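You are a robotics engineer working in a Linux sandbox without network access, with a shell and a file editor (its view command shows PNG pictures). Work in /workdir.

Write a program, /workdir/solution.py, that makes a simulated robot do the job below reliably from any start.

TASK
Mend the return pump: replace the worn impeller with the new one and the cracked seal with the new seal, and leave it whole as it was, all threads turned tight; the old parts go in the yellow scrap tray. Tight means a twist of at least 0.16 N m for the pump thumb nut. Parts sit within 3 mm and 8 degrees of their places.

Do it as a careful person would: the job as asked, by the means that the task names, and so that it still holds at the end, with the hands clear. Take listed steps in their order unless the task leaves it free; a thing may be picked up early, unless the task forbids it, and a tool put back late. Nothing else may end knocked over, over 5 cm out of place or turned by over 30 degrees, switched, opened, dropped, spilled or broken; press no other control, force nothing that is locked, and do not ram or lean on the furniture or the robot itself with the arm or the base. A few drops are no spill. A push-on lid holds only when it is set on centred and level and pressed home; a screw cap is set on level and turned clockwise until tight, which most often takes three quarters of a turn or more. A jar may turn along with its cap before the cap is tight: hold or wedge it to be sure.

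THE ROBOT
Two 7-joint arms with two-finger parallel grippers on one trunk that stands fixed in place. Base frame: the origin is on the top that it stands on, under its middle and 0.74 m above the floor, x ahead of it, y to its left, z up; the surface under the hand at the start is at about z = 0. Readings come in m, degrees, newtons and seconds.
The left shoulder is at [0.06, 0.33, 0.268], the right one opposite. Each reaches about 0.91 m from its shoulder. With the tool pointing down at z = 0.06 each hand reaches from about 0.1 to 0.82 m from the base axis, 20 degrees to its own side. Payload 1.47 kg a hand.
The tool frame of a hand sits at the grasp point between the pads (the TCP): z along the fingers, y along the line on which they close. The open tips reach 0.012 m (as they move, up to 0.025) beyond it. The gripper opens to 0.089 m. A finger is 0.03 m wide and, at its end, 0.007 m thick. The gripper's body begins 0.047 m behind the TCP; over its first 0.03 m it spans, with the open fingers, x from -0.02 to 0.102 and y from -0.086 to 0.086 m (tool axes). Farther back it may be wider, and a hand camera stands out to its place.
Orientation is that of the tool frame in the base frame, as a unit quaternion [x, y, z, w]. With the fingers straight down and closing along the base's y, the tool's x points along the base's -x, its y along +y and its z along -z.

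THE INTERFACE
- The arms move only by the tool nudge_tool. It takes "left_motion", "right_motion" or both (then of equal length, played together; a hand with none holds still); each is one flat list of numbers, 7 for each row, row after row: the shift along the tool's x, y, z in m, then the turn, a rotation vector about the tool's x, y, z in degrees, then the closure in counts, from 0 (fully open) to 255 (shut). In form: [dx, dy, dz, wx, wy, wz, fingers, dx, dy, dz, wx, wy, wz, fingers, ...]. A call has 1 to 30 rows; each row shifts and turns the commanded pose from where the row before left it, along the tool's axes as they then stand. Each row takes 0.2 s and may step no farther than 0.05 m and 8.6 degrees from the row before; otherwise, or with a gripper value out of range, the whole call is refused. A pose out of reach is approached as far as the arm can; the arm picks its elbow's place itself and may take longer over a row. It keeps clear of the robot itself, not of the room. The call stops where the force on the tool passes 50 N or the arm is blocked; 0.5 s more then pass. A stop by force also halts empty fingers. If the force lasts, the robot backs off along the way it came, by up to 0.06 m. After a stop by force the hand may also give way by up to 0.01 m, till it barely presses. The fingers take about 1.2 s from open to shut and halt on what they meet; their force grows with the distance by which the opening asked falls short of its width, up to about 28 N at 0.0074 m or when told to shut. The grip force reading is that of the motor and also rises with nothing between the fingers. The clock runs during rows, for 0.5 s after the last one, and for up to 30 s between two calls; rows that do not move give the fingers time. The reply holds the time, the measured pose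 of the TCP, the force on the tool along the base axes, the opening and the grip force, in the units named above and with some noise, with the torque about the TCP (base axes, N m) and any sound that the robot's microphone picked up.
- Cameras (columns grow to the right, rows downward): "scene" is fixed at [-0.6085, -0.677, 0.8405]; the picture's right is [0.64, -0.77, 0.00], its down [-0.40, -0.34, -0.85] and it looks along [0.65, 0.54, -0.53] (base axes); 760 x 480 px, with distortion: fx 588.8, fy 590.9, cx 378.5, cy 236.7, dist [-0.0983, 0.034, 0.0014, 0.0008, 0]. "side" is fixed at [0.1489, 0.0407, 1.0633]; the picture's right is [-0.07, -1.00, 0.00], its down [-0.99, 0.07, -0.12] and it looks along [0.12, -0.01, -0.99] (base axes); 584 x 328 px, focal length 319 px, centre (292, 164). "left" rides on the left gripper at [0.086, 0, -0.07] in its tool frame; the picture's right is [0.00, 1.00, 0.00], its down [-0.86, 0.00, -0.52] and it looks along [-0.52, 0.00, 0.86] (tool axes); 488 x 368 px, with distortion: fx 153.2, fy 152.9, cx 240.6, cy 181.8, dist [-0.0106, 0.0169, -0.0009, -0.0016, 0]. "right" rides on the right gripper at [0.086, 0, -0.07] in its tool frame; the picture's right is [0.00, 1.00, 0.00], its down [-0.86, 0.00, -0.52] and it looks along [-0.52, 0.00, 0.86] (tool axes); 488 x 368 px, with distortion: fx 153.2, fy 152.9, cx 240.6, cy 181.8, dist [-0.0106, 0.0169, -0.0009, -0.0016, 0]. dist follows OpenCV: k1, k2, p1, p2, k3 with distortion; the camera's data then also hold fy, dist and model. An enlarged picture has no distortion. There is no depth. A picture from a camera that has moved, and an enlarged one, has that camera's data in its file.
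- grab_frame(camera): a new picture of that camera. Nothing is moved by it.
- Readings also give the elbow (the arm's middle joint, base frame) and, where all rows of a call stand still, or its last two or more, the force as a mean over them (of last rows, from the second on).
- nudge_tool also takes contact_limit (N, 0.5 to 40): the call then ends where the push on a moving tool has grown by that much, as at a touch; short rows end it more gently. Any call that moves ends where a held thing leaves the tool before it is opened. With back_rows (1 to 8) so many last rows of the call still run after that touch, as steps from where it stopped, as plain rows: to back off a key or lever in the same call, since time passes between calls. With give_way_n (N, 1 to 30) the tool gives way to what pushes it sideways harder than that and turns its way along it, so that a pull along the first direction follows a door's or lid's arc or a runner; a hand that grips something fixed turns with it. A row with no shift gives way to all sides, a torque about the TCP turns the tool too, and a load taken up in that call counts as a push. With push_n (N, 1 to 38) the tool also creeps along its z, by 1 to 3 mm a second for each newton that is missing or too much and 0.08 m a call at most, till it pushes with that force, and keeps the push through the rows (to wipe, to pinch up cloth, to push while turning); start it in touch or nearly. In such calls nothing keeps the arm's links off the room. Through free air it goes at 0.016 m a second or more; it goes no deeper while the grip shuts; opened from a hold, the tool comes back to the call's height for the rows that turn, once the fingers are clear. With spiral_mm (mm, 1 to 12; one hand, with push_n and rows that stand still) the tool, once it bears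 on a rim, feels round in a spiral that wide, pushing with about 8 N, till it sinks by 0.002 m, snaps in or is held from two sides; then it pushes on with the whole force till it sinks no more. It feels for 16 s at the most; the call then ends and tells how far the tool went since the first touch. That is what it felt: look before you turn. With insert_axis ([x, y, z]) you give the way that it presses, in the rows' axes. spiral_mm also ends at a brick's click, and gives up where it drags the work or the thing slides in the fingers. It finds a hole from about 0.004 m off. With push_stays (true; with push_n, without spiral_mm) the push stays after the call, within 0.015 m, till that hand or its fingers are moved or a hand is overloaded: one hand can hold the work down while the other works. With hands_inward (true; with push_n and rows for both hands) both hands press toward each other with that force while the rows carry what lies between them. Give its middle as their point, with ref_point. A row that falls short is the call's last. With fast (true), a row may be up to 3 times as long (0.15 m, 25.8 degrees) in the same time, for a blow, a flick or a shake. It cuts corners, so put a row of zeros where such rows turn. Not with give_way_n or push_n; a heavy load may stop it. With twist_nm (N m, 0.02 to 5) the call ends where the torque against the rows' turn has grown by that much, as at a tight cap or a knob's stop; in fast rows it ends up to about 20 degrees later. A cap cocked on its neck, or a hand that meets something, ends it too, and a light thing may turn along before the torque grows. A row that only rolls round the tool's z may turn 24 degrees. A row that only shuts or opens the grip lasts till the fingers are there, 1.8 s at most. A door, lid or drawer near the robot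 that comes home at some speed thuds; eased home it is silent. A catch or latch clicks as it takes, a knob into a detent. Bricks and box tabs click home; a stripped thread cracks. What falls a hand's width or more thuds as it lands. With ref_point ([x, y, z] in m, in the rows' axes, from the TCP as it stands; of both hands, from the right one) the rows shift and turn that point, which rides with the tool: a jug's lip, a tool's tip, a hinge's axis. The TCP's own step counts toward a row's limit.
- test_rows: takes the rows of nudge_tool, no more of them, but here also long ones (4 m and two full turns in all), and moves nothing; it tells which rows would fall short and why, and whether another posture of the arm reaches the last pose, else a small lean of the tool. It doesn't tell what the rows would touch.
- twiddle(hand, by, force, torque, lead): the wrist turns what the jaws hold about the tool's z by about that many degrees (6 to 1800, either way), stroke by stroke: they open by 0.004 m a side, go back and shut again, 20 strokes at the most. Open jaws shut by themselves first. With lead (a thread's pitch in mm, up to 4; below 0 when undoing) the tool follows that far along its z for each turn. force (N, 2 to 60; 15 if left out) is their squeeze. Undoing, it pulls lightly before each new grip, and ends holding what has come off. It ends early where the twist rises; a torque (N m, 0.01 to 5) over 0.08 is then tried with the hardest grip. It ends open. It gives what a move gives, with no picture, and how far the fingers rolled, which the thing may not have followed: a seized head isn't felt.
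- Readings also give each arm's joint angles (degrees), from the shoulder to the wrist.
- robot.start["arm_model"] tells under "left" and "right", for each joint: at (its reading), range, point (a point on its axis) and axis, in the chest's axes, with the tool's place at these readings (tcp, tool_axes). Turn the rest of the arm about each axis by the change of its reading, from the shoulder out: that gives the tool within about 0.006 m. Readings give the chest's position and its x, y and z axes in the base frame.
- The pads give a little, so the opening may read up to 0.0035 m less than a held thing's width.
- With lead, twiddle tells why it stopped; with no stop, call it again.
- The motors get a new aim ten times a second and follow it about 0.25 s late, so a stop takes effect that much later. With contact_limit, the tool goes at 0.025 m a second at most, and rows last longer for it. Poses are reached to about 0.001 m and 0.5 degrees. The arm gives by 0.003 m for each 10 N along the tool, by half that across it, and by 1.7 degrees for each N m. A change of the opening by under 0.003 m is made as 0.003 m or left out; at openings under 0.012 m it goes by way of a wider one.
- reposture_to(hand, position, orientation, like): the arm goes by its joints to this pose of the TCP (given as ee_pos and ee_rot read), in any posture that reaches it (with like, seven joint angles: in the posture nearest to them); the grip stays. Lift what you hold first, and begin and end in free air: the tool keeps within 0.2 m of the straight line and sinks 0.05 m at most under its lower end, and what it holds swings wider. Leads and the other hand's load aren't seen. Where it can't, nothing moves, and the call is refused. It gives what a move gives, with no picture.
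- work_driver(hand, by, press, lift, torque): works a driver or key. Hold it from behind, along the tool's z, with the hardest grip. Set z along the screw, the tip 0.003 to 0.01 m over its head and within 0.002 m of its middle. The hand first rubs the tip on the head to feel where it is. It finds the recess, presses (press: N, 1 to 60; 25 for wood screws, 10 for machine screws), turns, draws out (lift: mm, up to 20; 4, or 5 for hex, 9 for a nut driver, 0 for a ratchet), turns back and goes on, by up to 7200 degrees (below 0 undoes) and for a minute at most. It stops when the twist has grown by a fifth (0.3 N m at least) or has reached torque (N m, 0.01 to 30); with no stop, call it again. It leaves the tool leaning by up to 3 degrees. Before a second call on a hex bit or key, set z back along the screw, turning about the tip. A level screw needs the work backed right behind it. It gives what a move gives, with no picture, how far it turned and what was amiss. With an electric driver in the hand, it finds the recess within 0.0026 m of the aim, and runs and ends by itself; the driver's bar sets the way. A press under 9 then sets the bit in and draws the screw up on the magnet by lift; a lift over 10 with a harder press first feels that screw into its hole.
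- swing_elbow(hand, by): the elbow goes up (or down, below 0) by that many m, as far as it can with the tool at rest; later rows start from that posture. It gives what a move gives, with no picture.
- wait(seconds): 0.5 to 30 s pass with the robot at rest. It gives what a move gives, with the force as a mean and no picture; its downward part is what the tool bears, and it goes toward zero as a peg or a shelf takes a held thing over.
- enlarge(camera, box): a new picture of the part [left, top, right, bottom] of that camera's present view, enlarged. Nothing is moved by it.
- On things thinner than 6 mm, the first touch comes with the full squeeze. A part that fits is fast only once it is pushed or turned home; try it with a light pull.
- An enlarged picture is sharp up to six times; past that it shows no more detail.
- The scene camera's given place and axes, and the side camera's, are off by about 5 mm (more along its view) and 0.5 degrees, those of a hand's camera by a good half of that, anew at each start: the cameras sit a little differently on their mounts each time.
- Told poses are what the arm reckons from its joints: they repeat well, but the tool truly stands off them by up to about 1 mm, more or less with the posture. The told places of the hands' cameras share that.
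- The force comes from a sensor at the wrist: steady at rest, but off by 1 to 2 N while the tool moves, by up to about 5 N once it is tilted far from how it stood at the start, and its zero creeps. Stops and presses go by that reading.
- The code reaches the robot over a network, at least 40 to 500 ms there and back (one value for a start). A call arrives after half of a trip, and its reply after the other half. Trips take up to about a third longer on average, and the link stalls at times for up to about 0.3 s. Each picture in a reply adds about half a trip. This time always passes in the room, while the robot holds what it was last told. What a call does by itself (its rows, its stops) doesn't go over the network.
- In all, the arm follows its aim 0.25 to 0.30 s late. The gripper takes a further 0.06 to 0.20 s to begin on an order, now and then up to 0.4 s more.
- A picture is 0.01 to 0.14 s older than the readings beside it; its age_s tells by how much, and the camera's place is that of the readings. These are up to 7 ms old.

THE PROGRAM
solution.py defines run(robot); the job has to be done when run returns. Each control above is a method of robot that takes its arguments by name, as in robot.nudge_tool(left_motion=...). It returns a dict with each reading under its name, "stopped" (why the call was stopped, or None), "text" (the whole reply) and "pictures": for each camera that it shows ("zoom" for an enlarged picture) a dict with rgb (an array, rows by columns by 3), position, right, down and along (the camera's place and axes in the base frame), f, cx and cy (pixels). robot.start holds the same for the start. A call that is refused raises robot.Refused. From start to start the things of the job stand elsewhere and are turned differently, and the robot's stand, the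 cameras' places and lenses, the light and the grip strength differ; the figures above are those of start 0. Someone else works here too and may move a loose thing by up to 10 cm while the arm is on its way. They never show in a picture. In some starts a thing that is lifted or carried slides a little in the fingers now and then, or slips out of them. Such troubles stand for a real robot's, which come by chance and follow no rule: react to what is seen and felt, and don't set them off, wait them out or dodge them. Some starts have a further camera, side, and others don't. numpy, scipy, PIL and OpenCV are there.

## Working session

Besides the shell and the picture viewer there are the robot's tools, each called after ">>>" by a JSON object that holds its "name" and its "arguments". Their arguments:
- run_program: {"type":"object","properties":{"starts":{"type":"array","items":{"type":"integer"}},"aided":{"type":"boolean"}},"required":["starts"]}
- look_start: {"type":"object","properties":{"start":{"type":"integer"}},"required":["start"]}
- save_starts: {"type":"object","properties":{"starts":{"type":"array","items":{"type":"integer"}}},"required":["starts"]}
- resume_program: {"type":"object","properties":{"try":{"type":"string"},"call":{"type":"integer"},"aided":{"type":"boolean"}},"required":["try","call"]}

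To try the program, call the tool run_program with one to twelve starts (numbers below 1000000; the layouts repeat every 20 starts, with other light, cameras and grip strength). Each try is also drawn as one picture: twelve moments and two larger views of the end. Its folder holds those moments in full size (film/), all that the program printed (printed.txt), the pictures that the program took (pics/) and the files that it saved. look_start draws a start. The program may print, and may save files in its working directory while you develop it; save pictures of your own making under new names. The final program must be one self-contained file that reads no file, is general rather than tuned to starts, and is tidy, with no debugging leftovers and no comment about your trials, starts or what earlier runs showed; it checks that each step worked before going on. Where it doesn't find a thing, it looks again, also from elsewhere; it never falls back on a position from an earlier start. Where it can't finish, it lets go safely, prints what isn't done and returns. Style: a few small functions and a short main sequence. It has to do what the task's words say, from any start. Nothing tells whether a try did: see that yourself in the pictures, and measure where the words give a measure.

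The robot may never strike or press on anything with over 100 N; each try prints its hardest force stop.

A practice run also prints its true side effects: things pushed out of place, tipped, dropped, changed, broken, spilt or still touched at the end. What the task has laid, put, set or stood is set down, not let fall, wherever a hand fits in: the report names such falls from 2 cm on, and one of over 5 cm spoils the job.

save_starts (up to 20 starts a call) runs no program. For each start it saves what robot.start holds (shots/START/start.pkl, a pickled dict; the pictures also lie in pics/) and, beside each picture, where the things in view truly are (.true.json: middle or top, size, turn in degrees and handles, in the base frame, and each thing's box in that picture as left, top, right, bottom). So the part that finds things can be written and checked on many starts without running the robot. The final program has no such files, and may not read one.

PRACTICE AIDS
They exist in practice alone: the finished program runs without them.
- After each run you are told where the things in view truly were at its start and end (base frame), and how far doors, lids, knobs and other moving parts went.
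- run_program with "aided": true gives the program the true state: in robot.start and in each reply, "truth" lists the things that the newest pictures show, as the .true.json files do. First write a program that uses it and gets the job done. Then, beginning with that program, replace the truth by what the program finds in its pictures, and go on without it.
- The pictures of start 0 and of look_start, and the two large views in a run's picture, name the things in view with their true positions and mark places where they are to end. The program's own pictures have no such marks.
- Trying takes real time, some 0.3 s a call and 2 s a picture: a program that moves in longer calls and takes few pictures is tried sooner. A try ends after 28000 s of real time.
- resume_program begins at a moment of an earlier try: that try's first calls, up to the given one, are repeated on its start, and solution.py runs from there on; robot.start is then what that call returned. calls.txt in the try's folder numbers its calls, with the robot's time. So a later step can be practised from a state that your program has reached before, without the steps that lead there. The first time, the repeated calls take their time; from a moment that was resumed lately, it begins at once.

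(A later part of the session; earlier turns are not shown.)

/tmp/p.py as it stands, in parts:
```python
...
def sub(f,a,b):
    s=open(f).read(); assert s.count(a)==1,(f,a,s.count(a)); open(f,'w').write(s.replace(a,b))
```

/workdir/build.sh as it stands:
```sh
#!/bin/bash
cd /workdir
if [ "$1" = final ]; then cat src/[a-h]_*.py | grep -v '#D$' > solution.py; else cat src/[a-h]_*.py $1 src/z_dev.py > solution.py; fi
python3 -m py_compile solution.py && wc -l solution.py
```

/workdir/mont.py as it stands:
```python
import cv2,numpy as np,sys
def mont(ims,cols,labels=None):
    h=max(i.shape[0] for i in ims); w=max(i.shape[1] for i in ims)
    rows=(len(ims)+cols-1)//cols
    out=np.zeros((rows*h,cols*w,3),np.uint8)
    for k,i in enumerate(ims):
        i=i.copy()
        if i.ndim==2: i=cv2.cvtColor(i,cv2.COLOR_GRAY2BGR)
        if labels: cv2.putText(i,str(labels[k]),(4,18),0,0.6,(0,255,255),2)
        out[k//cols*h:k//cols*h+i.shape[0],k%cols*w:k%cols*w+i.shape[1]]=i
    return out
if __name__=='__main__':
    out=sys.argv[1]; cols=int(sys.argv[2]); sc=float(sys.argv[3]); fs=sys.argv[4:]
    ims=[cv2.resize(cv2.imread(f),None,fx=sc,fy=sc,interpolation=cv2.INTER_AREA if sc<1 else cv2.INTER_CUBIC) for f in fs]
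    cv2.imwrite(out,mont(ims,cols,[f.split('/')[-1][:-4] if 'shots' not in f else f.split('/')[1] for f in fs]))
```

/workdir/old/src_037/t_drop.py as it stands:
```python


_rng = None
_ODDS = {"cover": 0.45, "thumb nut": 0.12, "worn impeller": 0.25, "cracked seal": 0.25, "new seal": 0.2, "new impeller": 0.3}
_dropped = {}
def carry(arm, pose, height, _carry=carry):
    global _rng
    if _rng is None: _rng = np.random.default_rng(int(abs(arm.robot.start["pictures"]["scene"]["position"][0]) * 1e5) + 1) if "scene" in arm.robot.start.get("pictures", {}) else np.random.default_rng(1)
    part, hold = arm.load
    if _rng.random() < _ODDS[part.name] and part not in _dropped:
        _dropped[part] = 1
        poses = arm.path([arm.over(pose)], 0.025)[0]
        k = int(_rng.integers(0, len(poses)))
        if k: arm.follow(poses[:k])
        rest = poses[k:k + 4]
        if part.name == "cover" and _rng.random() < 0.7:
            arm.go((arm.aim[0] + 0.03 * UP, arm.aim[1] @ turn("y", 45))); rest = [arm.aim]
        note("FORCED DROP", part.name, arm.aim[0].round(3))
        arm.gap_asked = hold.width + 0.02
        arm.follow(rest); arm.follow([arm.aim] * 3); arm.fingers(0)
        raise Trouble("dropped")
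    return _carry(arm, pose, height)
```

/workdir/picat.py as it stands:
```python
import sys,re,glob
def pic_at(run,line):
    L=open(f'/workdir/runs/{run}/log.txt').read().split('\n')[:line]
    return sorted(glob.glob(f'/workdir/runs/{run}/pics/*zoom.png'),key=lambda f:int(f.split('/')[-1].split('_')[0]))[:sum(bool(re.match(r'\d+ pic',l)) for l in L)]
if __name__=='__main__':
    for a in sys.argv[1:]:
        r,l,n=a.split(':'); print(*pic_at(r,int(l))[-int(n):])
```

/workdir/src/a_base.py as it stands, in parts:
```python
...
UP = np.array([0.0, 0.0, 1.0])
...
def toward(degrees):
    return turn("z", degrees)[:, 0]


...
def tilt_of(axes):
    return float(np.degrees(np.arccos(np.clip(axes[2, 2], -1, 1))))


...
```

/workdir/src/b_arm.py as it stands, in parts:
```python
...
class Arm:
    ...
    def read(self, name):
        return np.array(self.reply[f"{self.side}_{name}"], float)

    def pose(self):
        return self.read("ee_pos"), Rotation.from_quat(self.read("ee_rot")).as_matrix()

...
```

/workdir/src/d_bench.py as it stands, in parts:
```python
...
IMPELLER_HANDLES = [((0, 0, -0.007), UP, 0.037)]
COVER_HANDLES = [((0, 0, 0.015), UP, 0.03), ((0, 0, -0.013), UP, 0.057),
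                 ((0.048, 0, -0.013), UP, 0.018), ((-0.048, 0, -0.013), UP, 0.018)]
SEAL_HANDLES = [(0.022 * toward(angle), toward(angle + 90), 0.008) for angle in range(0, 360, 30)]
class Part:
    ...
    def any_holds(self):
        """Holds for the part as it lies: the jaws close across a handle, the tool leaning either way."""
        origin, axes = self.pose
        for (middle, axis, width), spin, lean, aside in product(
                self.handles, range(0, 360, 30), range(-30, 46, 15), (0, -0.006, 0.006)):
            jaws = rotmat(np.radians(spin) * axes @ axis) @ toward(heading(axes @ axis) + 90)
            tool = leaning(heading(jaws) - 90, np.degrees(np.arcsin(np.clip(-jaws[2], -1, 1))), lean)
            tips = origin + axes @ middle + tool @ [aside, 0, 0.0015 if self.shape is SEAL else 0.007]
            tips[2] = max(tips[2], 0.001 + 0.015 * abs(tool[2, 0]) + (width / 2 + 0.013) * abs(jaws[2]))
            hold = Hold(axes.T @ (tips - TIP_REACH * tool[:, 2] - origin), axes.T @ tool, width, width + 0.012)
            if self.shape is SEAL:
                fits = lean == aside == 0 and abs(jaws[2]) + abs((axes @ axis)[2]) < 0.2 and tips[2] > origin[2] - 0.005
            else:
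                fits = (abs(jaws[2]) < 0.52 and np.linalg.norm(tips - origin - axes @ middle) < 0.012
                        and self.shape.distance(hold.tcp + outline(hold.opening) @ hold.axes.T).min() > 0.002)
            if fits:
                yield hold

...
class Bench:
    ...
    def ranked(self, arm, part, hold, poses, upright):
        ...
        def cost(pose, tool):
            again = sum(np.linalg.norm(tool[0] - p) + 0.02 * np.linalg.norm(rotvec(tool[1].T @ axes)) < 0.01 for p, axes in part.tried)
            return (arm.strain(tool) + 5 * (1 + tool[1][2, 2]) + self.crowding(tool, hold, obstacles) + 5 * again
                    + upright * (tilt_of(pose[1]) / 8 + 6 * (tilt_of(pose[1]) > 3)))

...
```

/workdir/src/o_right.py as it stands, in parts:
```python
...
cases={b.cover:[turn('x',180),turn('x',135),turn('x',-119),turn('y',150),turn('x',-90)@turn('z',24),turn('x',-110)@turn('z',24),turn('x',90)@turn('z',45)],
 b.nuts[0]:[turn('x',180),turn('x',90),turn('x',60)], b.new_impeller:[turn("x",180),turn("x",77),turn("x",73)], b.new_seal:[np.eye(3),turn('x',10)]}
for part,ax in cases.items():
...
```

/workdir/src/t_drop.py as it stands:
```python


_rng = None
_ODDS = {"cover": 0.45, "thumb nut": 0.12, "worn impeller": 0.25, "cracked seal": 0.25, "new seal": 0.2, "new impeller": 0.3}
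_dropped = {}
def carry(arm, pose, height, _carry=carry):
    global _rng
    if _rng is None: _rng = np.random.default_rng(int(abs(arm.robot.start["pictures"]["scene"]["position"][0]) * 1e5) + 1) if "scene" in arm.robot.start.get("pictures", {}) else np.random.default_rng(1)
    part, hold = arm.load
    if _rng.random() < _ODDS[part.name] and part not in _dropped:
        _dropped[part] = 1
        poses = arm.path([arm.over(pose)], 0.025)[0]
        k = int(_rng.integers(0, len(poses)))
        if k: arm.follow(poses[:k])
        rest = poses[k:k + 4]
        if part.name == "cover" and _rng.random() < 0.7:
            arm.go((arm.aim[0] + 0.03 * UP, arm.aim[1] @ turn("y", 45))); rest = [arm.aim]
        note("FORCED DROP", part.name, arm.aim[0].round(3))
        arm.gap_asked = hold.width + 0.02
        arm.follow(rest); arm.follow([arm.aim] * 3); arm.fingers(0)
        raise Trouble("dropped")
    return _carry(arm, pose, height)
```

```bash
cd /workdir; cat > /tmp/e9.py <<'EOF'
exec(open('/tmp/p.py').read())
A,B,C,D,E,F='src/a_base.py','src/b_arm.py','src/c_shape.py','src/d_bench.py','src/e_find.py','src/f_steps.py'
sub(D,'range(0, 360, 30), range(-30, 46, 15), (0, -0.006, 0.006)','range(0, 360, 15), range(-30, 61, 15), (0, -0.006, 0.006)')
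sub(D,'''((0, 0, -0.013), UP, 0.057),
''','''((0, 0, -0.013), UP, 0.057), ((0, -0.047, -0.012), toward(90), 0.018),
''')
sub(D,'6 * (tilt_of(pose[1]) > 3)))','RANDOM.uniform(6, 8) * (tilt_of(pose[1]) > 3)))')
EOF
python3 /tmp/e9.py; sed -i "s/ b.nuts\[0\]:\[turn('x',180),turn('x',90),turn('x',60)\],/ b.nuts[0]:[turn('x',90)],/; s/, b.new_seal:\[np.eye(3),turn('x',10)\]//; s/\[turn(\"x\",180),turn(\"x\",77)/[turn(\"x\",77)/" src/o_right.py;  time python3 src/o_right.py runs/037_start102
```

```text
cover 180 0 holds 310 left w 0.018 [(61, 15, 0.0, 1.0), (50, -25, 0.0, 0.0)] -> 70 t 21
cover 180 100 holds 310 left w 0.018 [(60, 0, 0.0, 1.3), (60, 0, 0.0, 0.0)] -> 60 t 22
cover 180 220 holds 310 left w 0.057 [(60, 0, 0.0, 0.6), (45, 0, 0.4, 0.0)] -> 75 t 22
cover 135 0 holds 44 right w 0.03 [(45, 0, 0.2, 1.0), (45, 0, 0.0, 0.0)] -> 45 t 3
cover 135 100 holds 44 left w 0.057 [(30, -30, 0.2, 0.0), (60, 0, 0.2, 0.6)] -> 85 t 3
cover 135 220 holds 44 right w 0.03 [(45, 0, 0.1, 0.8), (60, 0, 1.1, 0.0)] -> 30 t 4
cover 119 0 holds 469 right w 0.018 [(33, -14, 0.0, 0.0), (63, 25, 0.0, 0.5)] -> 23 t 21
cover 119 100 holds 469 right w 0.018 [(45, 0, 0.0, 0.4), (45, 0, 0.0, 0.0)] -> 29 t 21
cover 119 220 holds 469 right w 0.018 [(36, -20, 0.0, 0.0), (38, 25, 0.0, 0.0)] -> 46 t 21
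cover 150 0 holds 303 right w 0.018 [(17, 7, 0.0, 0.7), (60, 0, 0.0, 0.1)] -> 76 t 22
cover 150 100 holds 303 left w 0.018 [(61, 14, 0.0, 0.5), (45, 0, 0.0, 0.0)] -> 48 t 23
cover 150 220 holds 303 right w 0.018 [(47, 14, 0.0, 0.3), (60, 0, 0.3, 0.2)] -> 48 t 23
cover 90 0 holds 519 right w 0.03 [(30, 0, 0.0, 0.0), (60, 0, 0.0, 0.1)] -> 0 t 22
cover 90 100 holds 519 left w 0.018 [(37, -23, 0.3, 0.6), (55, 15, 0.5, 0.8)] -> 0 t 22
cover 90 220 holds 519 right w 0.018 [(25, -21, 0.0, 0.2), (50, 25, 0.0, 0.4)] -> 16 t 19
cover 110 0 holds 495 right w 0.018 [(42, -31, 0.0, 0.1), (50, 25, 0.1, 0.3)] -> 21 t 22
cover 110 100 holds 495 right w 0.018 [(42, 31, 0.0, 0.0), (38, -25, 0.0, 0.0)] -> 30 t 22
cover 110 220 holds 495 right w 0.018 [(41, 30, 0.0, 0.8), (38, -25, 0.0, 0.0)] -> 35 t 23
cover 90 0 holds 121 right w 0.03 [(47, -15, 0.0, 0.5), (45, 0, 0.1, 0.0)] -> 0 t 10
cover 90 100 holds 121 right w 0.018 [(41, -30, 0.0, 0.8), (45, 0, 0.6, 0.1)] -> 15 t 10
cover 90 220 holds 121 right w 0.03 [(45, 0, 0.0, 0.8), (45, 0, 0.1, 0.0)] -> 0 t 8
thumb nut 90 0 holds 134 left w 0.024 [(33, -15, 1.4, 0.0), (60, 0, 0.2, 0.7)] -> 0 t 9
thumb nut 90 100 holds 134 right w 0.024 [(15, 0, 0.2, 0.9), (30, 0, 0.1, 0.0)] -> 45 t 12
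thumb nut 90 220 holds 134 right w 0.024 [(61, 15, 0.4, 0.8), (30, 0, 0.2, 0.0)] -> 0 t 9
new impeller 77 0 holds 192 right w 0.037 [(30, 0, 0.0, 0.4), (45, 0, 0.1, 0.0)] -> 2 t 11
new impeller 77 100 holds 192 right w 0.037 [(15, 0, 0.1, 0.9), (45, 0, 0.0, 0.0)] -> 17 t 14
new impeller 77 220 holds 192 right w 0.037 [(45, 0, 0.0, 0.8), (32, 0, 0.0, 0.0)] -> 0 t 12
new impeller 73 0 holds 202 right w 0.037 [(30, 0, 0.0, 0.4), (43, 0, 0.0, 0.0)] -> 0 t 12
new impeller 73 100 holds 202 right w 0.037 [(32, -29, 2.4, 0.7), (56, 0, 1.7, 0.0)] -> 0 t 15
new impeller 73 220 holds 202 right w 0.037 [(30, 0, 0.1, 0.0), (43, 0, 0.0, 0.4)] -> 0 t 12
real	7m52.948s
user	7m52.555s
sys	0m0.304s
```

```bash
cd /workdir; ./build.sh src/t_drop.py
```

```text
1607 solution.py
```

>>> {"name": "run_program", "arguments": {"starts": [120,121,122,124,125,126,128,130,131,135,136,137], "aided": true}}

```text
start 120: the program ran to its end; ended at 1498 s after 834 calls; force stops 0; side effects: none; picture: runs/038_start120/film.png
truly, at the start (base frame, m): new seal middle [0.273, -0.354, 0.02], turned -78.0 degrees; new impeller middle [0.27, -0.054, 0.026], turned -58.0 degrees; pump cover middle [0.197, -0.03, 0.108], turned -90.0 degrees; pump thumb nut middle [0.21, 0.018, 0.118], turned -90.0 degrees; pump thumb nut middle [0.21, -0.078, 0.118], turned -90.0 degrees; svc scrap top [0.188, 0.192, 0.004], turned -54.0 degrees; pump leaflet middle [0.561, 0.042, 0.133], turned -99.0 degrees; spares board middle [0.264, -0.315, 0.016], turned -78.0 degrees; yellow scrap tray middle [0.188, 0.192, 0.015], turned -54.0 degrees
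truly, at the end (base frame, m): new seal middle [0.21, -0.03, 0.081], turned -140.0 degrees; new impeller middle [0.211, -0.03, 0.07], turned -74.0 degrees; pump cover middle [0.197, -0.03, 0.108], turned -90.0 degrees; pump thumb nut middle [0.21, 0.018, 0.118], turned -106.0 degrees; pump thumb nut middle [0.21, -0.078, 0.118], turned -63.0 degrees; worn impeller middle [0.163, 0.227, 0.03], turned -135.0 degrees; cracked seal middle [0.21, 0.166, 0.007], turned -106.0 degrees; svc scrap top [0.188, 0.192, 0.004], turned -54.0 degrees
Trouble: dropped
Trouble: the cover is not in the fingers
Trouble: the new impeller is not to be seen where it was
Trouble: dropped
Trouble: the new impeller is not in the fingers
The pump is mended.

start 121: the program ran to its end; ended at 1015 s after 601 calls; force stops 0; side effects: none; picture: runs/038_start121/film.png
truly, at the start (base frame, m): new seal middle [0.309, -0.259, 0.02], turned -97.0 degrees; new impeller middle [0.35, 0.09, 0.026], turned 89.0 degrees; pump cover middle [0.197, 0.07, 0.108], turned -90.0 degrees; pump thumb nut middle [0.21, 0.118, 0.118], turned -90.0 degrees; pump thumb nut middle [0.21, 0.022, 0.118], turned -90.0 degrees; svc scrap top [0.276, 0.318, 0.004], turned -128.0 degrees; pump leaflet middle [0.573, -0.006, 0.133], turned -95.0 degrees; yellow scrap tray middle [0.276, 0.318, 0.015], turned -128.0 degrees; spares board middle [0.313, -0.219, 0.016], turned -97.0 degrees
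truly, at the end (base frame, m): new seal middle [0.21, 0.07, 0.081], turned -177.0 degrees; new impeller middle [0.211, 0.07, 0.07], turned 134.0 degrees; pump cover middle [0.197, 0.07, 0.108], turned -90.0 degrees; pump thumb nut middle [0.21, 0.118, 0.118], turned -75.0 degrees; pump thumb nut middle [0.21, 0.022, 0.118], turned -62.0 degrees; worn impeller middle [0.301, 0.35, 0.03], turned -106.0 degrees; cracked seal middle [0.255, 0.288, 0.007], turned -176.0 degrees; svc scrap top [0.276, 0.318, 0.004], turned -128.0 degrees
The pump is mended.

start 122: the program ran to its end; ended at 2092 s after 1192 calls; force stops 0; side effects: none; picture: runs/038_start122/film.png
truly, at the start (base frame, m): new seal middle [0.204, -0.356, 0.02], turned -111.0 degrees; new impeller middle [0.12, -0.129, 0.026], turned 123.0 degrees; pump cover middle [0.097, -0.03, 0.108], turned -90.0 degrees; pump thumb nut middle [0.11, 0.018, 0.118], turned -90.0 degrees; pump thumb nut middle [0.11, -0.078, 0.118], turned -90.0 degrees; svc scrap top [0.214, 0.275, 0.004], turned -87.0 degrees; pump leaflet middle [0.451, -0.098, 0.133], turned -96.0 degrees; spares board middle [0.218, -0.319, 0.016], turned -111.0 degrees
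truly, at the end (base frame, m): new seal middle [0.11, -0.03, 0.081], turned -159.0 degrees; new impeller middle [0.11, -0.031, 0.07], turned -166.0 degrees; pump cover middle [0.097, -0.03, 0.108], turned -90.0 degrees; pump thumb nut middle [0.11, 0.018, 0.118], turned -174.0 degrees; pump thumb nut middle [0.11, -0.078, 0.118], turned -65.0 degrees; worn impeller middle [0.213, 0.317, 0.03], turned -123.0 degrees; cracked seal middle [0.217, 0.238, 0.007], turned 6.0 degrees; svc scrap top [0.214, 0.276, 0.004], turned -86.0 degrees
Trouble: dropped
Trouble: the cover is not in the fingers
Trouble: something is in the way of the fingers at the cover
Trouble: dropped
Trouble: the cracked seal is not in the fingers
Trouble: something is in the way of the fingers at the cracked seal
Trouble: something is in the way over the cracked seal
Trouble: the new impeller is not to be seen where it was
Trouble: dropped
Trouble: the new impeller is not in the fingers
Trouble: the left arm did not get through: stopped in row 4 (left hand): the held thing left the tool; the commanded pose is now the measured one
Trouble: the thumb nut is not in the fingers
Trouble: the thumb nut is not to be seen where it was
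The pump is mended.

start 124: the program ran to its end; ended at 1595 s after 1008 calls; force stops 0; side effects: none; picture: runs/038_start124/film.png
truly, at the start (base frame, m): new seal middle [0.189, -0.268, 0.02], turned -117.0 degrees; new impeller middle [0.236, 0.048, 0.026], turned 102.0 degrees; pump cover middle [0.147, 0.07, 0.108], turned -90.0 degrees; pump thumb nut middle [0.16, 0.118, 0.118], turned -90.0 degrees; pump thumb nut middle [0.16, 0.022, 0.118], turned -90.0 degrees; svc scrap top [0.221, 0.317, 0.004], turned -69.0 degrees; pump leaflet middle [0.476, 0.083, 0.133], turned -87.0 degrees; yellow scrap tray middle [0.221, 0.317, 0.015], turned -69.0 degrees; spares board middle [0.207, -0.232, 0.016], turned -117.0 degrees
truly, at the end (base frame, m): new seal middle [0.189, -0.268, 0.02], turned -117.0 degrees; new impeller middle [0.236, 0.048, 0.026], turned 102.0 degrees; pump cover middle [0.147, 0.07, 0.108], turned -90.0 degrees; pump thumb nut middle [0.273, 0.153, 0.009], turned -147.0 degrees; pump thumb nut middle [0.057, 0.255, 0.009], turned -127.0 degrees; svc scrap top [0.221, 0.317, 0.004], turned -69.0 degrees
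Trouble: dropped
Trouble: the thumb nut is not in the fingers
Trouble: the thumb nut is not in the fingers
Trouble: neither arm has a way to move the thumb nut
Trouble: neither arm has a way to move the thumb nut
Trouble: neither arm has a way to move the thumb nut
Trouble: neither arm has a way to move the thumb nut
Trouble: neither arm has a way to move the thumb nut
Trouble: neither arm has a way to move the thumb nut
Trouble: neither arm has a way to move the thumb nut
Trouble: neither arm has a way to move the thumb nut
Trouble: neither arm has a way to move the thumb nut
Trouble: the right arm cannot come to the work
Not done: undo the second nut, take the cover off, scrap the worn impeller, scrap the cracked seal, fit the new seal, fit the new impeller, fit the cover, screw the first nut on, screw the second nut on, tighten the first nut, tighten the second nut, tighten the first nut, tighten the second nut

start 125: the program ran to its end; ended at 4253 s after 2121 calls; force stops 0; side effects: none; picture: runs/038_start125/film.png
truly, at the start (base frame, m): new seal middle [0.211, -0.133, 0.02], turned -64.0 degrees; new impeller middle [0.199, -0.278, 0.026], turned 124.0 degrees; pump cover middle [0.147, 0.12, 0.108], turned -90.0 degrees; pump thumb nut middle [0.16, 0.168, 0.118], turned -90.0 degrees; pump thumb nut middle [0.16, 0.072, 0.118], turned -90.0 degrees; svc scrap top [0.276, 0.325, 0.004], turned -101.0 degrees; pump leaflet middle [0.499, -0.001, 0.133], turned -100.0 degrees; yellow scrap tray middle [0.276, 0.325, 0.015], turned -101.0 degrees; spares board middle [0.193, -0.097, 0.016], turned -64.0 degrees
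truly, at the end (base frame, m): new seal middle [0.159, 0.12, 0.081], turned 20.0 degrees; new impeller middle [0.16, 0.12, 0.07], turned -32.0 degrees; pump cover middle [0.148, 0.12, 0.108], turned -90.0 degrees; pump thumb nut middle [0.16, 0.168, 0.118], turned -21.0 degrees; pump thumb nut middle [0.16, 0.072, 0.118], turned -75.0 degrees; worn impeller middle [0.287, 0.35, 0.02], turned -85.0 degrees; cracked seal middle [0.275, 0.29, 0.007], turned -75.0 degrees; svc scrap top [0.276, 0.326, 0.004], turned -101.0 degrees
Trouble: dropped
Trouble: the thumb nut is not in the fingers
Trouble: dropped
Trouble: the cover is not in the fingers
Trouble: something is in the way of the fingers at the cover
Trouble: something is in the way of the fingers at the cover
Trouble: the left arm did not get through: stopped in row 3 (left hand): the held thing left the tool; the commanded pose is now the measured one
Trouble: the cover is not in the fingers
Trouble: the right arm did not get through: stopped in row 2 (right hand): the held thing left the tool; the commanded pose is now the measured one
Trouble: the right arm did not get through: stopped in row 2 (right hand): the held thing left the tool; the commanded pose is now the measured one
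Trouble: the right arm did not get through: stopped in row 2 (right hand): the held thing left the tool; the commanded pose is now the measured one
Trouble: dropped
Trouble: the new impeller is not in the fingers
Trouble: the right arm cannot come to the work
Trouble: the right arm cannot come to the work
Trouble: the right arm cannot come to the work
Trouble: the right arm cannot come to the work
Trouble: the right arm did not get through: it fell short
The pump is mended.

start 126: the program ran to its end; ended at 2038 s after 1081 calls; force stops 0; side effects: none; picture: runs/038_start126/film.png
truly, at the start (base frame, m): new seal middle [0.217, -0.411, 0.02], turned -108.0 degrees; new impeller middle [0.363, -0.215, 0.026], turned 171.0 degrees; pump cover middle [0.197, -0.08, 0.108], turned -90.0 degrees; pump thumb nut middle [0.21, -0.032, 0.118], turned -90.0 degrees; pump thumb nut middle [0.21, -0.128, 0.118], turned -90.0 degrees; cracked seal middle [0.21, -0.08, 0.081], turned -90.0 degrees; svc scrap top [0.279, 0.197, 0.004], turned -70.0 degrees; pump leaflet middle [0.584, -0.142, 0.133], turned -87.0 degrees; spares board middle [0.229, -0.373, 0.016], turned -108.0 degrees; yellow scrap tray middle [0.279, 0.197, 0.015], turned -70.0 degrees
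truly, at the end (base frame, m): new seal middle [0.211, -0.081, 0.081], turned 178.0 degrees; new impeller middle [0.21, -0.08, 0.07], turned 45.0 degrees; pump cover middle [0.197, -0.08, 0.108], turned -90.0 degrees; pump thumb nut middle [0.21, -0.032, 0.118], turned -82.0 degrees; pump thumb nut middle [0.21, -0.128, 0.118], turned 153.0 degrees; worn impeller middle [0.268, 0.236, 0.03], turned -75.0 degrees; cracked seal middle [0.294, 0.163, 0.007], turned -78.0 degrees; svc scrap top [0.28, 0.196, 0.004], turned -70.0 degrees
Trouble: the right arm did not get through: stopped in row 2 (right hand): the held thing left the tool; the commanded pose is now the measured one
Trouble: dropped
Trouble: the new impeller is not in the fingers
Trouble: dropped
Trouble: the thumb nut is not in the fingers
Trouble: the thumb nut is not in the fingers
Trouble: the thumb nut is not in the fingers
Trouble: the thumb nut is not in the fingers
Trouble: the thumb nut is not in the fingers
The pump is mended.

start 128: the program ran to its end; ended at 1072 s after 604 calls; force stops 5, the hardest at 59 N; side effects: none; picture: runs/038_start128/film.png
truly, at the start (base frame, m): new seal middle [0.265, -0.296, 0.02], turned -70.0 degrees; new impeller middle [0.275, -0.44, 0.026], turned 136.0 degrees; pump cover middle [0.147, -0.08, 0.108], turned -90.0 degrees; pump thumb nut middle [0.16, -0.032, 0.118], turned -90.0 degrees; pump thumb nut middle [0.16, -0.128, 0.118], turned -90.0 degrees; cracked seal middle [0.16, -0.08, 0.081], turned -90.0 degrees; svc scrap top [0.217, 0.097, 0.004], turned -102.0 degrees; pump leaflet middle [0.452, -0.002, 0.133], turned -85.0 degrees; yellow scrap tray middle [0.217, 0.097, 0.015], turned -102.0 degrees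; spares board middle [0.251, -0.258, 0.016], turned -70.0 degrees
truly, at the end (base frame, m): new seal middle [0.2, -0.159, 0.012], turned 75.0 degrees; new impeller middle [0.275, -0.44, 0.026], turned 136.0 degrees; pump cover middle [0.303, -0.139, 0.025], turned 9.0 degrees; pump thumb nut middle [0.331, -0.192, 0.009], turned 115.0 degrees; pump thumb nut middle [0.278, -0.166, 0.011], turned -147.0 degrees; worn impeller middle [0.223, 0.149, 0.03], turned -90.0 degrees; cracked seal middle [0.208, 0.074, 0.007], turned -16.0 degrees; svc scrap top [0.214, 0.108, 0.004], turned -101.0 degrees
Trouble: dropped
Trouble: the cover is not in the fingers
Trouble: dropped
Trouble: the new seal is not in the fingers
Trouble: something is in the way over the new seal
Trouble: the left arm did not get through: stopped in row 4 (left hand): the force on the tool passed its limit at 50 N (the readings are from after the stop); the commanded pose is now the measured one
Trouble: the left arm did not get through: stopped in row 4 (left hand): the force on the tool passed its limit at 51 N (the readings are from after the stop); the commanded pose is now the measured one
Trouble: something is in the way over the new seal
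Trouble: something is in the way over the new seal
Trouble: the left arm did not get through: stopped in row 4 (left hand): the force on the tool passed its limit at 50 N (the readings are from after the stop); the commanded pose is now the measured one
Trouble: something is in the way over the new seal
Trouble: something is in the way over the new seal
Trouble: the left arm did not get through: stopped in row 4 (left hand): the force on the tool passed its limit at 59 N (the readings are from after the stop); the commanded pose is now the measured one
Trouble: something is in the way over the new seal
Trouble: the left arm did not get through: stopped in row 4 (left hand): the force on the tool passed its limit at 51 N (the readings are from after the stop); the commanded pose is now the measured one
Not done: fit the new seal, fit the new impeller, fit the cover, screw the first nut on, screw the second nut on, tighten the first nut, tighten the second nut, tighten the first nut, tighten the second nut

start 130: the program ran to its end; ended at 1275 s after 702 calls; force stops 0; side effects: none; picture: runs/038_start130/film.png
truly, at the start (base frame, m): new seal middle [0.342, -0.32, 0.02], turned -90.0 degrees; new impeller middle [0.082, -0.178, 0.026], turned 83.0 degrees; pump cover middle [0.197, -0.03, 0.108], turned -90.0 degrees; pump thumb nut middle [0.21, 0.018, 0.118], turned -90.0 degrees; pump thumb nut middle [0.21, -0.078, 0.118], turned -90.0 degrees; svc scrap top [0.229, 0.282, 0.004], turned -74.0 degrees; pump leaflet middle [0.569, -0.036, 0.133], turned -71.0 degrees; spares board middle [0.342, -0.28, 0.016], turned -90.0 degrees; yellow scrap tray middle [0.229, 0.282, 0.015], turned -74.0 degrees
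truly, at the end (base frame, m): new seal middle [0.21, -0.031, 0.081], turned -45.0 degrees; new impeller middle [0.21, -0.03, 0.07], turned -8.0 degrees; pump cover middle [0.198, -0.029, 0.108], turned -90.0 degrees; pump thumb nut middle [0.21, 0.018, 0.118], turned -62.0 degrees; pump thumb nut middle [0.21, -0.078, 0.118], turned -16.0 degrees; worn impeller middle [0.22, 0.323, 0.03], turned -89.0 degrees; cracked seal middle [0.239, 0.246, 0.007], turned -91.0 degrees; svc scrap top [0.229, 0.282, 0.004], turned -74.0 degrees
Trouble: dropped
Trouble: the thumb nut is not in the fingers
Trouble: dropped
Trouble: the cover is not in the fingers
The pump is mended.

start 131: the program ran to its end; ended at 4050 s after 1933 calls; force stops 0; side effects: svc impeller on the floor; picture: runs/038_start131/film.png
truly, at the start (base frame, m): new seal middle [0.217, -0.229, 0.02], turned -78.0 degrees; new impeller middle [0.221, -0.027, 0.026], turned -127.0 degrees; pump cover middle [0.147, 0.02, 0.108], turned -90.0 degrees; pump thumb nut middle [0.16, 0.068, 0.118], turned -90.0 degrees; pump thumb nut middle [0.16, -0.028, 0.118], turned -90.0 degrees; svc scrap top [0.205, 0.251, 0.004], turned -110.0 degrees; pump leaflet middle [0.485, 0.101, 0.133], turned -76.0 degrees; yellow scrap tray middle [0.205, 0.251, 0.015], turned -110.0 degrees; spares board middle [0.209, -0.19, 0.016], turned -78.0 degrees
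truly, at the end (base frame, m): new seal middle [0.16, 0.019, 0.081], turned -111.0 degrees; new impeller middle [-0.122, -0.066, -0.714], turned -78.0 degrees; pump cover middle [0.299, 0.111, 0.025], turned 14.0 degrees; pump thumb nut middle [0.307, -0.016, 0.009], turned -145.0 degrees; pump thumb nut middle [0.329, -0.079, 0.009], turned -141.0 degrees; worn impeller middle [0.223, 0.294, 0.03], turned -106.0 degrees; svc scrap top [0.208, 0.258, 0.004], turned -111.0 degrees
Trouble: dropped
Trouble: the cracked seal is not in the fingers
Trouble: dropped
Trouble: the new impeller is not in the fingers
Trouble: the new impeller is nowhere to be seen
Trouble: the new impeller is nowhere to be seen
Trouble: the new impeller is nowhere to be seen
Trouble: the new impeller is nowhere to be seen
Trouble: the new impeller is nowhere to be seen
Trouble: the new impeller is nowhere to be seen
Trouble: the new impeller is nowhere to be seen
Trouble: the new impeller is nowhere to be seen
Trouble: the new impeller is nowhere to be seen
Trouble: the new impeller is nowhere to be seen
Trouble: the right arm did not get through: stopped in row 4 (left hand): the arm was blocked (arm near the other arm); the commanded pose is now the measured one
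Not done: fit the new impeller, fit the cover, screw the first nut on, screw the second nut on, tighten the first nut, tighten the second nut, tighten the first nut, tighten the second nut

start 135: the program ran to its end; ended at 954 s after 660 calls; force stops 0; side effects: svc seal old was dropped, not set down; cracked seal was let fall 16 cm into its place; picture: runs/038_start135/film.png
truly, at the start (base frame, m): new seal middle [0.331, -0.084, 0.02], turned -88.0 degrees; new impeller middle [0.115, -0.194, 0.026], turned -176.0 degrees; pump cover middle [0.197, 0.17, 0.108], turned -90.0 degrees; pump thumb nut middle [0.21, 0.218, 0.118], turned -90.0 degrees; pump thumb nut middle [0.21, 0.122, 0.118], turned -90.0 degrees; svc scrap top [0.345, 0.375, 0.004], turned -104.0 degrees; spares board middle [0.33, -0.044, 0.016], turned -88.0 degrees; pump leaflet middle [0.543, 0.238, 0.133], turned -93.0 degrees; yellow scrap tray middle [0.345, 0.375, 0.015], turned -104.0 degrees
truly, at the end (base frame, m): new seal middle [0.331, -0.084, 0.02], turned -88.0 degrees; new impeller middle [0.115, -0.194, 0.026], turned -176.0 degrees; pump cover middle [0.362, 0.127, 0.025], turned 15.0 degrees; pump thumb nut middle [0.32, 0.224, 0.009], turned -173.0 degrees; pump thumb nut middle [0.225, 0.015, 0.009], turned 162.0 degrees; worn impeller middle [0.36, 0.412, 0.03], turned 15.0 degrees; cracked seal middle [0.164, 0.276, 0.009], turned -140.0 degrees; svc scrap top [0.345, 0.375, 0.004], turned -104.0 degrees
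Trouble: the right arm did not get through: stopped in row 2 (right hand): the held thing left the tool; the commanded pose is now the measured one
Trouble: the right arm did not get through: stopped in row 2 (right hand): the held thing left the tool; the commanded pose is now the measured one
Trouble: dropped
Trouble: the cracked seal is not in the fingers
Trouble: neither arm has a way to move the cracked seal
Trouble: neither arm has a way to move the cracked seal
Trouble: neither arm has a way to move the cracked seal
Trouble: neither arm has a way to move the cracked seal
Trouble: neither arm has a way to move the cracked seal
Trouble: neither arm has a way to move the cracked seal
Trouble: neither arm has a way to move the cracked seal
Trouble: neither arm has a way to move the cracked seal
Trouble: neither arm has a way to move the cracked seal
Not done: scrap the cracked seal, fit the new seal, fit the new impeller, fit the cover, screw the first nut on, screw the second nut on, tighten the first nut, tighten the second nut, tighten the first nut, tighten the second nut

start 136: the program ran to its end; ended at 1647 s after 916 calls; force stops 1, the hardest at 50 N; side effects: none; picture: runs/038_start136/film.png
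truly, at the start (base frame, m): new seal middle [0.313, -0.153, 0.02], turned -94.0 degrees; new impeller middle [0.375, -0.252, 0.026], turned 33.0 degrees; pump cover middle [0.197, 0.07, 0.108], turned -90.0 degrees; pump thumb nut middle [0.21, 0.118, 0.118], turned -90.0 degrees; pump thumb nut middle [0.21, 0.022, 0.118], turned -90.0 degrees; svc scrap top [0.28, 0.259, 0.004], turned -61.0 degrees; pump leaflet middle [0.537, 0.199, 0.133], turned -105.0 degrees; yellow scrap tray middle [0.28, 0.259, 0.015], turned -61.0 degrees; spares board middle [0.316, -0.113, 0.016], turned -94.0 degrees
truly, at the end (base frame, m): new seal middle [0.21, 0.069, 0.081], turned -75.0 degrees; new impeller middle [0.21, 0.07, 0.07], turned 92.0 degrees; pump cover middle [0.197, 0.071, 0.108], turned -90.0 degrees; pump thumb nut middle [0.21, 0.118, 0.118], turned 45.0 degrees; pump thumb nut middle [0.21, 0.022, 0.118], turned 153.0 degrees; worn impeller middle [0.266, 0.296, 0.03], turned -106.0 degrees; cracked seal middle [0.301, 0.228, 0.007], turned -66.0 degrees; svc scrap top [0.281, 0.26, 0.004], turned -60.0 degrees
Trouble: dropped
Trouble: the cover is not in the fingers
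Trouble: the cover is not in the fingers
Trouble: something is in the way over the cover
Trouble: the right arm did not get through: stopped in row 2 (right hand): the held thing left the tool; the commanded pose is now the measured one
Trouble: the right arm did not get through: stopped in row 2 (right hand): the held thing left the tool; the commanded pose is now the measured one
Trouble: the right arm did not get through: stopped in row 2 (right hand): the held thing left the tool; the commanded pose is now the measured one
Trouble: the right arm did not get through: stopped in row 2 (right hand): the held thing left the tool; the commanded pose is now the measured one
Trouble: the right arm did not get through: stopped in row 2 (right hand): the held thing left the tool; the commanded pose is now the measured one
The pump is mended.

start 137: the program ran to its end; ended at 1499 s after 764 calls; force stops 0; side effects: none; picture: runs/038_start137/film.png
truly, at the start (base frame, m): new seal middle [0.144, -0.224, 0.02], turned -101.0 degrees; new impeller middle [0.347, -0.237, 0.026], turned -84.0 degrees; pump cover middle [0.147, 0.07, 0.108], turned -90.0 degrees; pump thumb nut middle [0.16, 0.118, 0.118], turned -90.0 degrees; pump thumb nut middle [0.16, 0.022, 0.118], turned -90.0 degrees; svc scrap top [0.217, 0.325, 0.004], turned -73.0 degrees; pump leaflet middle [0.487, 0.09, 0.133], turned -106.0 degrees; yellow scrap tray middle [0.217, 0.325, 0.015], turned -73.0 degrees; spares board middle [0.151, -0.185, 0.016], turned -101.0 degrees
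truly, at the end (base frame, m): new seal middle [0.16, 0.07, 0.081], turned -174.0 degrees; new impeller middle [0.16, 0.069, 0.07], turned 6.0 degrees; pump cover middle [0.147, 0.07, 0.108], turned -90.0 degrees; pump thumb nut middle [0.16, 0.118, 0.118], turned -70.0 degrees; pump thumb nut middle [0.16, 0.022, 0.118], turned -68.0 degrees; worn impeller middle [0.207, 0.365, 0.03], turned -165.0 degrees; cracked seal middle [0.229, 0.29, 0.007], turned -151.0 degrees; svc scrap top [0.217, 0.325, 0.004], turned -73.0 degrees
Trouble: dropped
Trouble: the cover is not in the fingers
Trouble: something is in the way of the fingers at the cover
Trouble: something is in the way of the fingers at the cover
The pump is mended.
```

```bash
cd /workdir; ./lg 038_start124 "FORCED" 16 | cut -c1-250; echo; ./lg 038_start128 "FORCED DROP new seal" 22 | cut -c1-250; echo; ./lg 038_start135 "FORCED" 10 | cut -c1-250; echo; ./lg 038_start131 "FORCED DROP new imp" 4 | cut -c1-250
```

```text
241: FORCED DROP thumb nut [.224 .164 .2 ]
247: TROUBLE dropped
263: fit thumb nut guess [.234 .184 .008] 3 score .07 [.22 .159 .012] 73 TRUE [.059 .244 .009] -126.0 180 [.273 .153 .009] -147.0 0
298: fit thumb nut guess [.066 .24 .008] 3 score .60 [.058 .243 .009] 178 TRUE [.059 .244 .009] -126.0 180 [.273 .153 .009] -147.0 0
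308: plan thumb nut right 26.38 tests 6 [([.057 .226 .03] 7 45 178 2.43) ([.306 .101 .035] -48 30 106 .23)]
319: TROUBLE the thumb nut is not in the fingers
397: fit thumb nut guess [.062 .24 .008] 2 score .48 [.056 .255 .009] 177 TRUE [.057 .253 .009] -126.0 180 [.057 .255 .009] -127.0 180
410: TROUBLE neither arm has a way to move the thumb nut
461: fit thumb nut guess [.062 .24 .008] 2 score .48 [.055 .254 .009] 177 TRUE [.057 .253 .009] -126.0 180 [.057 .255 .009] -127.0 180
478: TROUBLE neither arm has a way to move the thumb nut
529: fit thumb nut guess [.062 .24 .008] 2 score .47 [.056 .253 .011] 177 TRUE [.057 .253 .009] -126.0 180 [.057 .255 .009] -127.0 180
545: TROUBLE neither arm has a way to move the thumb nut
619: fit thumb nut guess [.062 .24 .008] 2 score .48 [.056 .253 .011] 176 TRUE [.057 .253 .009] -126.0 180 [.057 .255 .009] -127.0 180
633: TROUBLE neither arm has a way to move the thumb nut
726: fit thumb nut guess [.161 .023 .118] 3 score .17 [.145 .021 .128] 18 TRUE [.057 .253 .009] -126.0 180 [.057 .255 .009] -127.0 180
745: fit thumb nut guess [.062 .24 .008] 2 score .45 [.055 .253 .01 ] 178 TRUE [.057 .253 .009] -126.0 180 [.057 .255 .009] -127.0 180

496: FORCED DROP new seal [ .192 -.101 .2 ]
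501: TROUBLE dropped
517: fit new seal guess [ .182 -.08 .086] 3 score .02 [ .205 -.111 .084] 26 TRUE [.2 -.159 .012] 75.0 158
544: fit new seal guess [ .198 -.168 .008] 3 score .87 [ .198 -.159 .012] 23 TRUE [.2 -.159 .012] 75.0 158
549: plan new seal left 15.24 tests 2 [([.179 -.151 .043] 42 0 23 5.22) ([.277 -.009 .043] 39 15 21 .07)]
554: TROUBLE something is in the way over the new seal
571: fit new seal guess [ .198 -.159 .012] 3 score .86 [ .198 -.159 .012] 24 TRUE [.2 -.159 .012] 75.0 158
576: plan new seal left 16.34 tests 2 [([.185 -.144 .044] 64 0 24 6.15) ([.279 -.021 .045] 17 0 24 .14)]
580: TROUBLE the left arm stopped in row 4 (left hand): the force on the tool passed its limit at 50 N (the readings are from after the stop)
589: plan new seal left 17.2 tests 2 [([.185 -.144 .044] -116 0 24 6.15) ([.163 -.198 .045] -19 0 24 .36)]
593: TROUBLE the left arm stopped in row 4 (left hand): the force on the tool passed its limit at 51 N (the readings are from after the stop)
602: plan new seal left 17.45 tests 2 [([.195 -.139 .044] -87 0 24 6.43) ([.305 -.036 .043] 131 15 22 .01)]
607: TROUBLE something is in the way over the new seal
624: fit new seal guess [ .198 -.159 .012] 3 score .86 [ .199 -.159 .012] 157 TRUE [.2 -.159 .012] 75.0 158
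629: plan new seal left 16.81 tests 2 [([.197 -.139 .043] 99 0 23 6.15) ([.279 -.009 .044] 48 0 23 .35)]
634: TROUBLE something is in the way over the new seal
651: fit new seal guess [ .199 -.159 .012] 3 score .87 [ .198 -.159 .012] 23 TRUE [.2 -.159 .012] 75.0 158
656: plan new seal left 22.07 tests 2 [([.186 -.144 .044] 66 0 23 6.39) ([.288 .001 .045] 95 0 23 .32)]
660: TROUBLE the left arm stopped in row 4 (left hand): the force on the tool passed its limit at 50 N (the readings are from after the stop)
669: plan new seal left 21.96 tests 2 [([.196 -.139 .043] 95 0 23 6.35) ([.281 -.005 .044] 63 0 23 .35)]
674: TROUBLE something is in the way over the new seal
691: fit new seal guess [ .198 -.159 .012] 3 score .87 [ .198 -.159 .012] 156 TRUE [.2 -.159 .012] 75.0 158

467: FORCED DROP cracked seal [.243 .253 .2 ]
472: TROUBLE dropped
484: in tray cracked seal .0
496: fit cracked seal guess [.308 .326 .002] 3 score .22 [.281 .349 .022] 123 TRUE [.164 .276 .009] -14.0 15
509: fit cracked seal guess [.281 .349 .022] 3 score .22 [.292 .365 .051] 90 TRUE [.164 .276 .009] -14.0 15
544: fit cracked seal guess [.166 .276 .008] 3 score .60 [.164 .274 .008] 165 TRUE [.164 .276 .009] -14.0 15
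550: TROUBLE neither arm has a way to move the cracked seal
560: in tray cracked seal .0
580: fit cracked seal guess [.164 .274 .008] 3 score .56 [.164 .274 .009] 166 TRUE [.164 .276 .009] -14.0 15
585: TROUBLE neither arm has a way to move the cracked seal

593: FORCED DROP new impeller [.175 .008 .2 ]
599: TROUBLE dropped
616: fit new impeller guess [.16 .019 .086] 3 score .00 [.165 .004 .105] 96 TRUE [-.122 -.066 -.714] -78.0 180
643: fit new impeller guess [.242 .332 .02 ] 3 score -.00 [.247 .313 .017] 79 TRUE [-.122 -.066 -.714] -78.0 180
```

```bash
cd /workdir; python3 mont.py v/a.png 3 0.8 $(python3 picat.py 038_start128:544:3 038_start135:544:3 038_start124:298:3)
```

```text
(no output)
```

View /workdir/v/a.png

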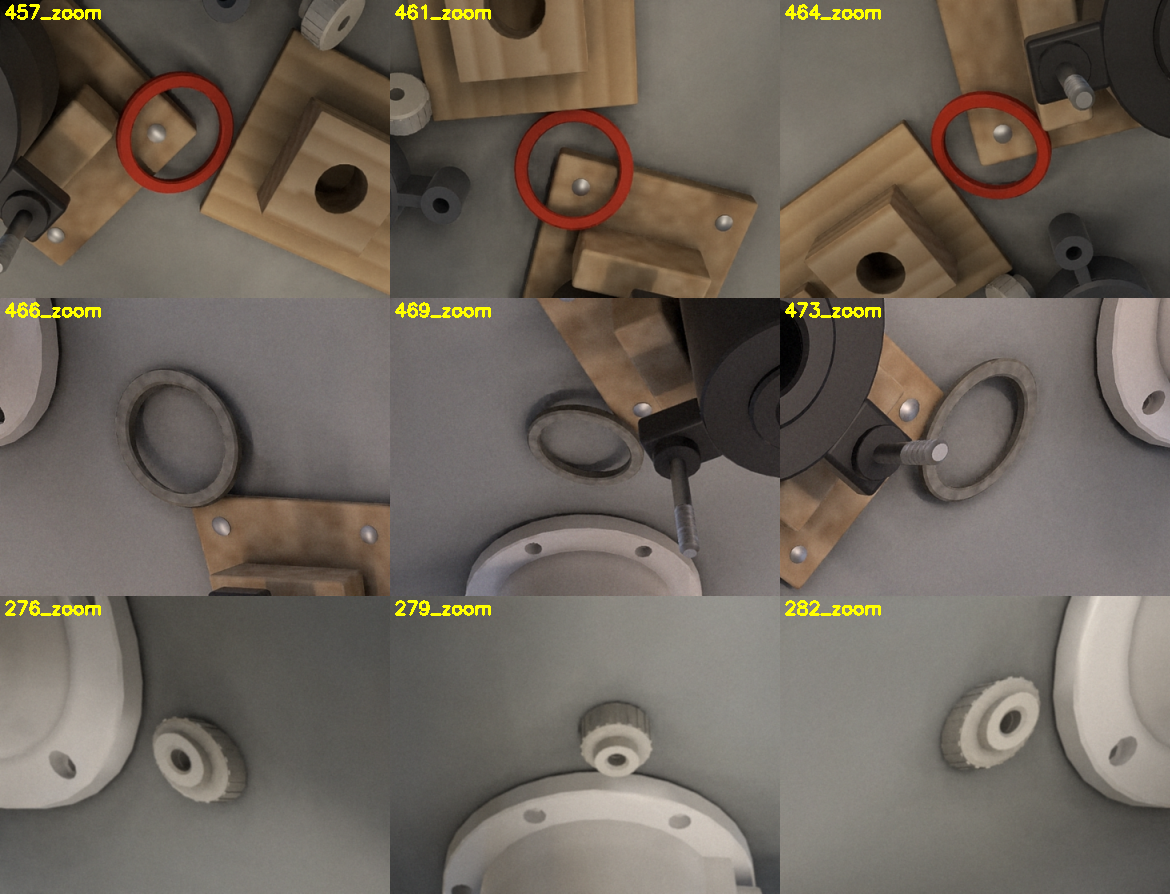

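```bash
cd /workdir; ./lg 038_start136 "FORCED" 60 | grep -v "sight\|home\|held cover" | cut -c1-215 | head -42; grep -n "passed its limit\|backed off" runs/038_start136/log.txt | cut -c1-250; sed -n 309,319p runs/038_start124/log.txt | cut -c1-170
```

```text
280: FORCED DROP cover [.209 .069 .23 ]
286: TROUBLE dropped
304: fit cover guess [.209 .069 .086] 3 score .17 [.207 .051 .092] 137 TRUE [.353 .049 .021] -12.0 147
317: fit cover guess [.207 .051 .092] 3 score .17 [.246 .031 .109] 140 TRUE [.353 .049 .021] -12.0 147
344: fit cover guess [.358 .064 .008] 3 score .59 [.354 .048 .02 ] 150 TRUE [.353 .049 .021] -12.0 147
349: plan cover left 21.0 tests 2 [([.342 .039 .052] -89 51 150 .2) ([.519 -.121 .055] 104 45 74 .24)]
361: TROUBLE the cover is not in the fingers
379: fit cover guess [.354 .048 .02 ] 3 score .49 [.37 .05 .019] 138 TRUE [.37 .051 .019] -132.0 136
384: plan cover left 16.25 tests 2 [([.329 .024 .067] -73 46 138 .39) ([.322 .075 .084] 41 45 49 .38)]
389: TROUBLE something is in the way over the cover
406: fit cover guess [.37 .05 .019] 3 score .49 [.371 .052 .018] 137 TRUE [.37 .051 .019] -132.0 136
410: plan cover left 16.73 tests 2 [([.336 .02 .069] -85 48 137 .01) ([.332 .067 .092] 42 45 51 .02)]
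434: set down -.003
454: fit cover guess [.354 .12 .052] 3 score .30 [.35 .057 .022] 3 TRUE [.34 .077 .025] -122.0 0
467: fit cover guess [.35 .057 .022] 3 score .50 [.34 .077 .023] 0 TRUE [.34 .077 .025] -122.0 0
476: in tray worn impeller .0
480: plan worn impeller right 2.17 tests 2 [([.21 .069 .108] -20 0 0 .95) ([.262 .282 .069] -3 12 12 .0)]
501: set down .0006
515: in tray worn impeller .27
523: in tray cracked seal .0
527: plan cracked seal right 2.87 tests 2 [([.186 .069 .104] -13 7 0 1.55) ([.294 .237 .049] 32 17 24 .16)]
538: TROUBLE the right arm stopped in row 2 (right hand): the held thing left the tool
550: in tray cracked seal .0
562: fit cracked seal guess [.21 .069 .08 ] 3 score .88 [.211 .069 .08 ] 1 TRUE [.211 .07 .081] -94.0 0
567: plan cracked seal right 2.89 tests 2 [([.187 .063 .104] -29 7 0 1.55) ([.294 .238 .048] 41 17 24 .17)]
579: TROUBLE the right arm stopped in row 2 (right hand): the held thing left the tool
591: in tray cracked seal .0
603: fit cracked seal guess [.211 .069 .08 ] 3 score .89 [.21 .069 .08 ] 1 TRUE [.21 .07 .081] -93.0 0
608: plan cracked seal right 2.9 tests 2 [([.187 .075 .104] 2 7 0 1.55) ([.292 .237 .048] 36 17 24 .17)]
618: TROUBLE the right arm stopped in row 2 (right hand): the held thing left the tool
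630: in tray cracked seal .0
642: fit cracked seal guess [.21 .069 .08 ] 3 score .88 [.209 .069 .079] 179 TRUE [.209 .069 .081] -94.0 0
647: plan cracked seal right 2.95 tests 2 [([.189 .081 .104] 17 7 0 1.55) ([.29 .237 .048] 42 18 24 .21)]
660: TROUBLE the right arm stopped in row 2 (right hand): the held thing left the tool
672: in tray cracked seal .0
684: fit cracked seal guess [.209 .069 .079] 3 score .88 [.209 .069 .079] 179 TRUE [.209 .07 .081] -98.0 0
689: plan cracked seal right 2.97 tests 2 [([.189 .057 .104] -45 7 0 1.55) ([.29 .235 .048] 29 17 24 .22)]
699: TROUBLE the right arm stopped in row 2 (right hand): the held thing left the tool
711: in tray cracked seal .0
723: fit cracked seal guess [.209 .069 .079] 3 score .89 [.21 .069 .079] 1 TRUE [.21 .069 .081] -10.0 0
728: plan cracked seal right 3.05 tests 2 [([.234 .069 .104] -27 7 0 1.55) ([.31 .234 .048] -61 17 24 .26)]
762: set down -.0047
388:310 nud l t 565.1 [0.3009, 0.021, 0.0942] F [-1.2, -0.9, 2.6] gap 0.03 0.1 q [-13, -9, 83, 151, -67, 39, 119] {'contact_limit': 4} ['stops so far: 1, the hardest at 50 N', 'stopped in row 9 (left hand): the force on the tool passed its limit at 5
252 nud r t 460.8 [0.1595, 0.0694, 0.34] F [-0.1, -0.1, 0.2] gap 0.0357 0.0 q [74, -13, 2, 112, 0, 81, 0]  
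253 nud r t 463.2 [0.055, 0.1743, 0.1995] F [0.0, 0.3, 0.3] gap 0.0357 0.2 q [52, -7, 38, 152, -6, -12, 13]  
254 nud r t 465.6 [0.0552, 0.1748, 0.0816] F [0.0, -0.2, 0.0] gap 0.0357 0.0 q [-45, -27, 132, 151, -19, -38, 34]  
255 nud r t 468.8 [0.0568, 0.2125, 0.0449] F [0.2, 0.2, 0.2] gap 0.0357 0.1 q [-53, -38, 138, 141, -21, -40, 39] {'contact_limit': 4} 
256 nud r t 470.1 [0.0569, 0.2141, 0.0428] F [0.2, 0.1, 0.3] gap 0.0357 0.0 q [-55, -38, 140, 141, -20, -40, 38]  
257 nud r t 471.2 [0.057, 0.214, 0.0429] F [0.0, 0.2, 0.3] gap 0.0357 0.1 q [-55, -38, 140, 141, -20, -40, 38]  
258 nud r t 472.3 [0.0562, 0.2136, 0.043] F [0.2, 0.0, 0.4] gap 0.0357 0.1 q [-55, -38, 140, 141, -20, -40, 38]  
259 nud r t 474.6 [0.0571, 0.2263, 0.0305] F [0.2, 0.0, 0.5] gap 0.0357 0.0 q [-58, -41, 143, 138, -19, -40, 37] {'contact_limit': 4} 
260 nud r t 476.3 [0.0575, 0.2261, 0.0313] F [0.3, -0.5, 2.9] gap 0.0 22.4 q [-58, -40, 143, 138, -19, -40, 37]  
   T pump thumb nut [0.057, 0.253, 0.009] -126.0 180
# TROUBLE the thumb nut is not in the fingers
```

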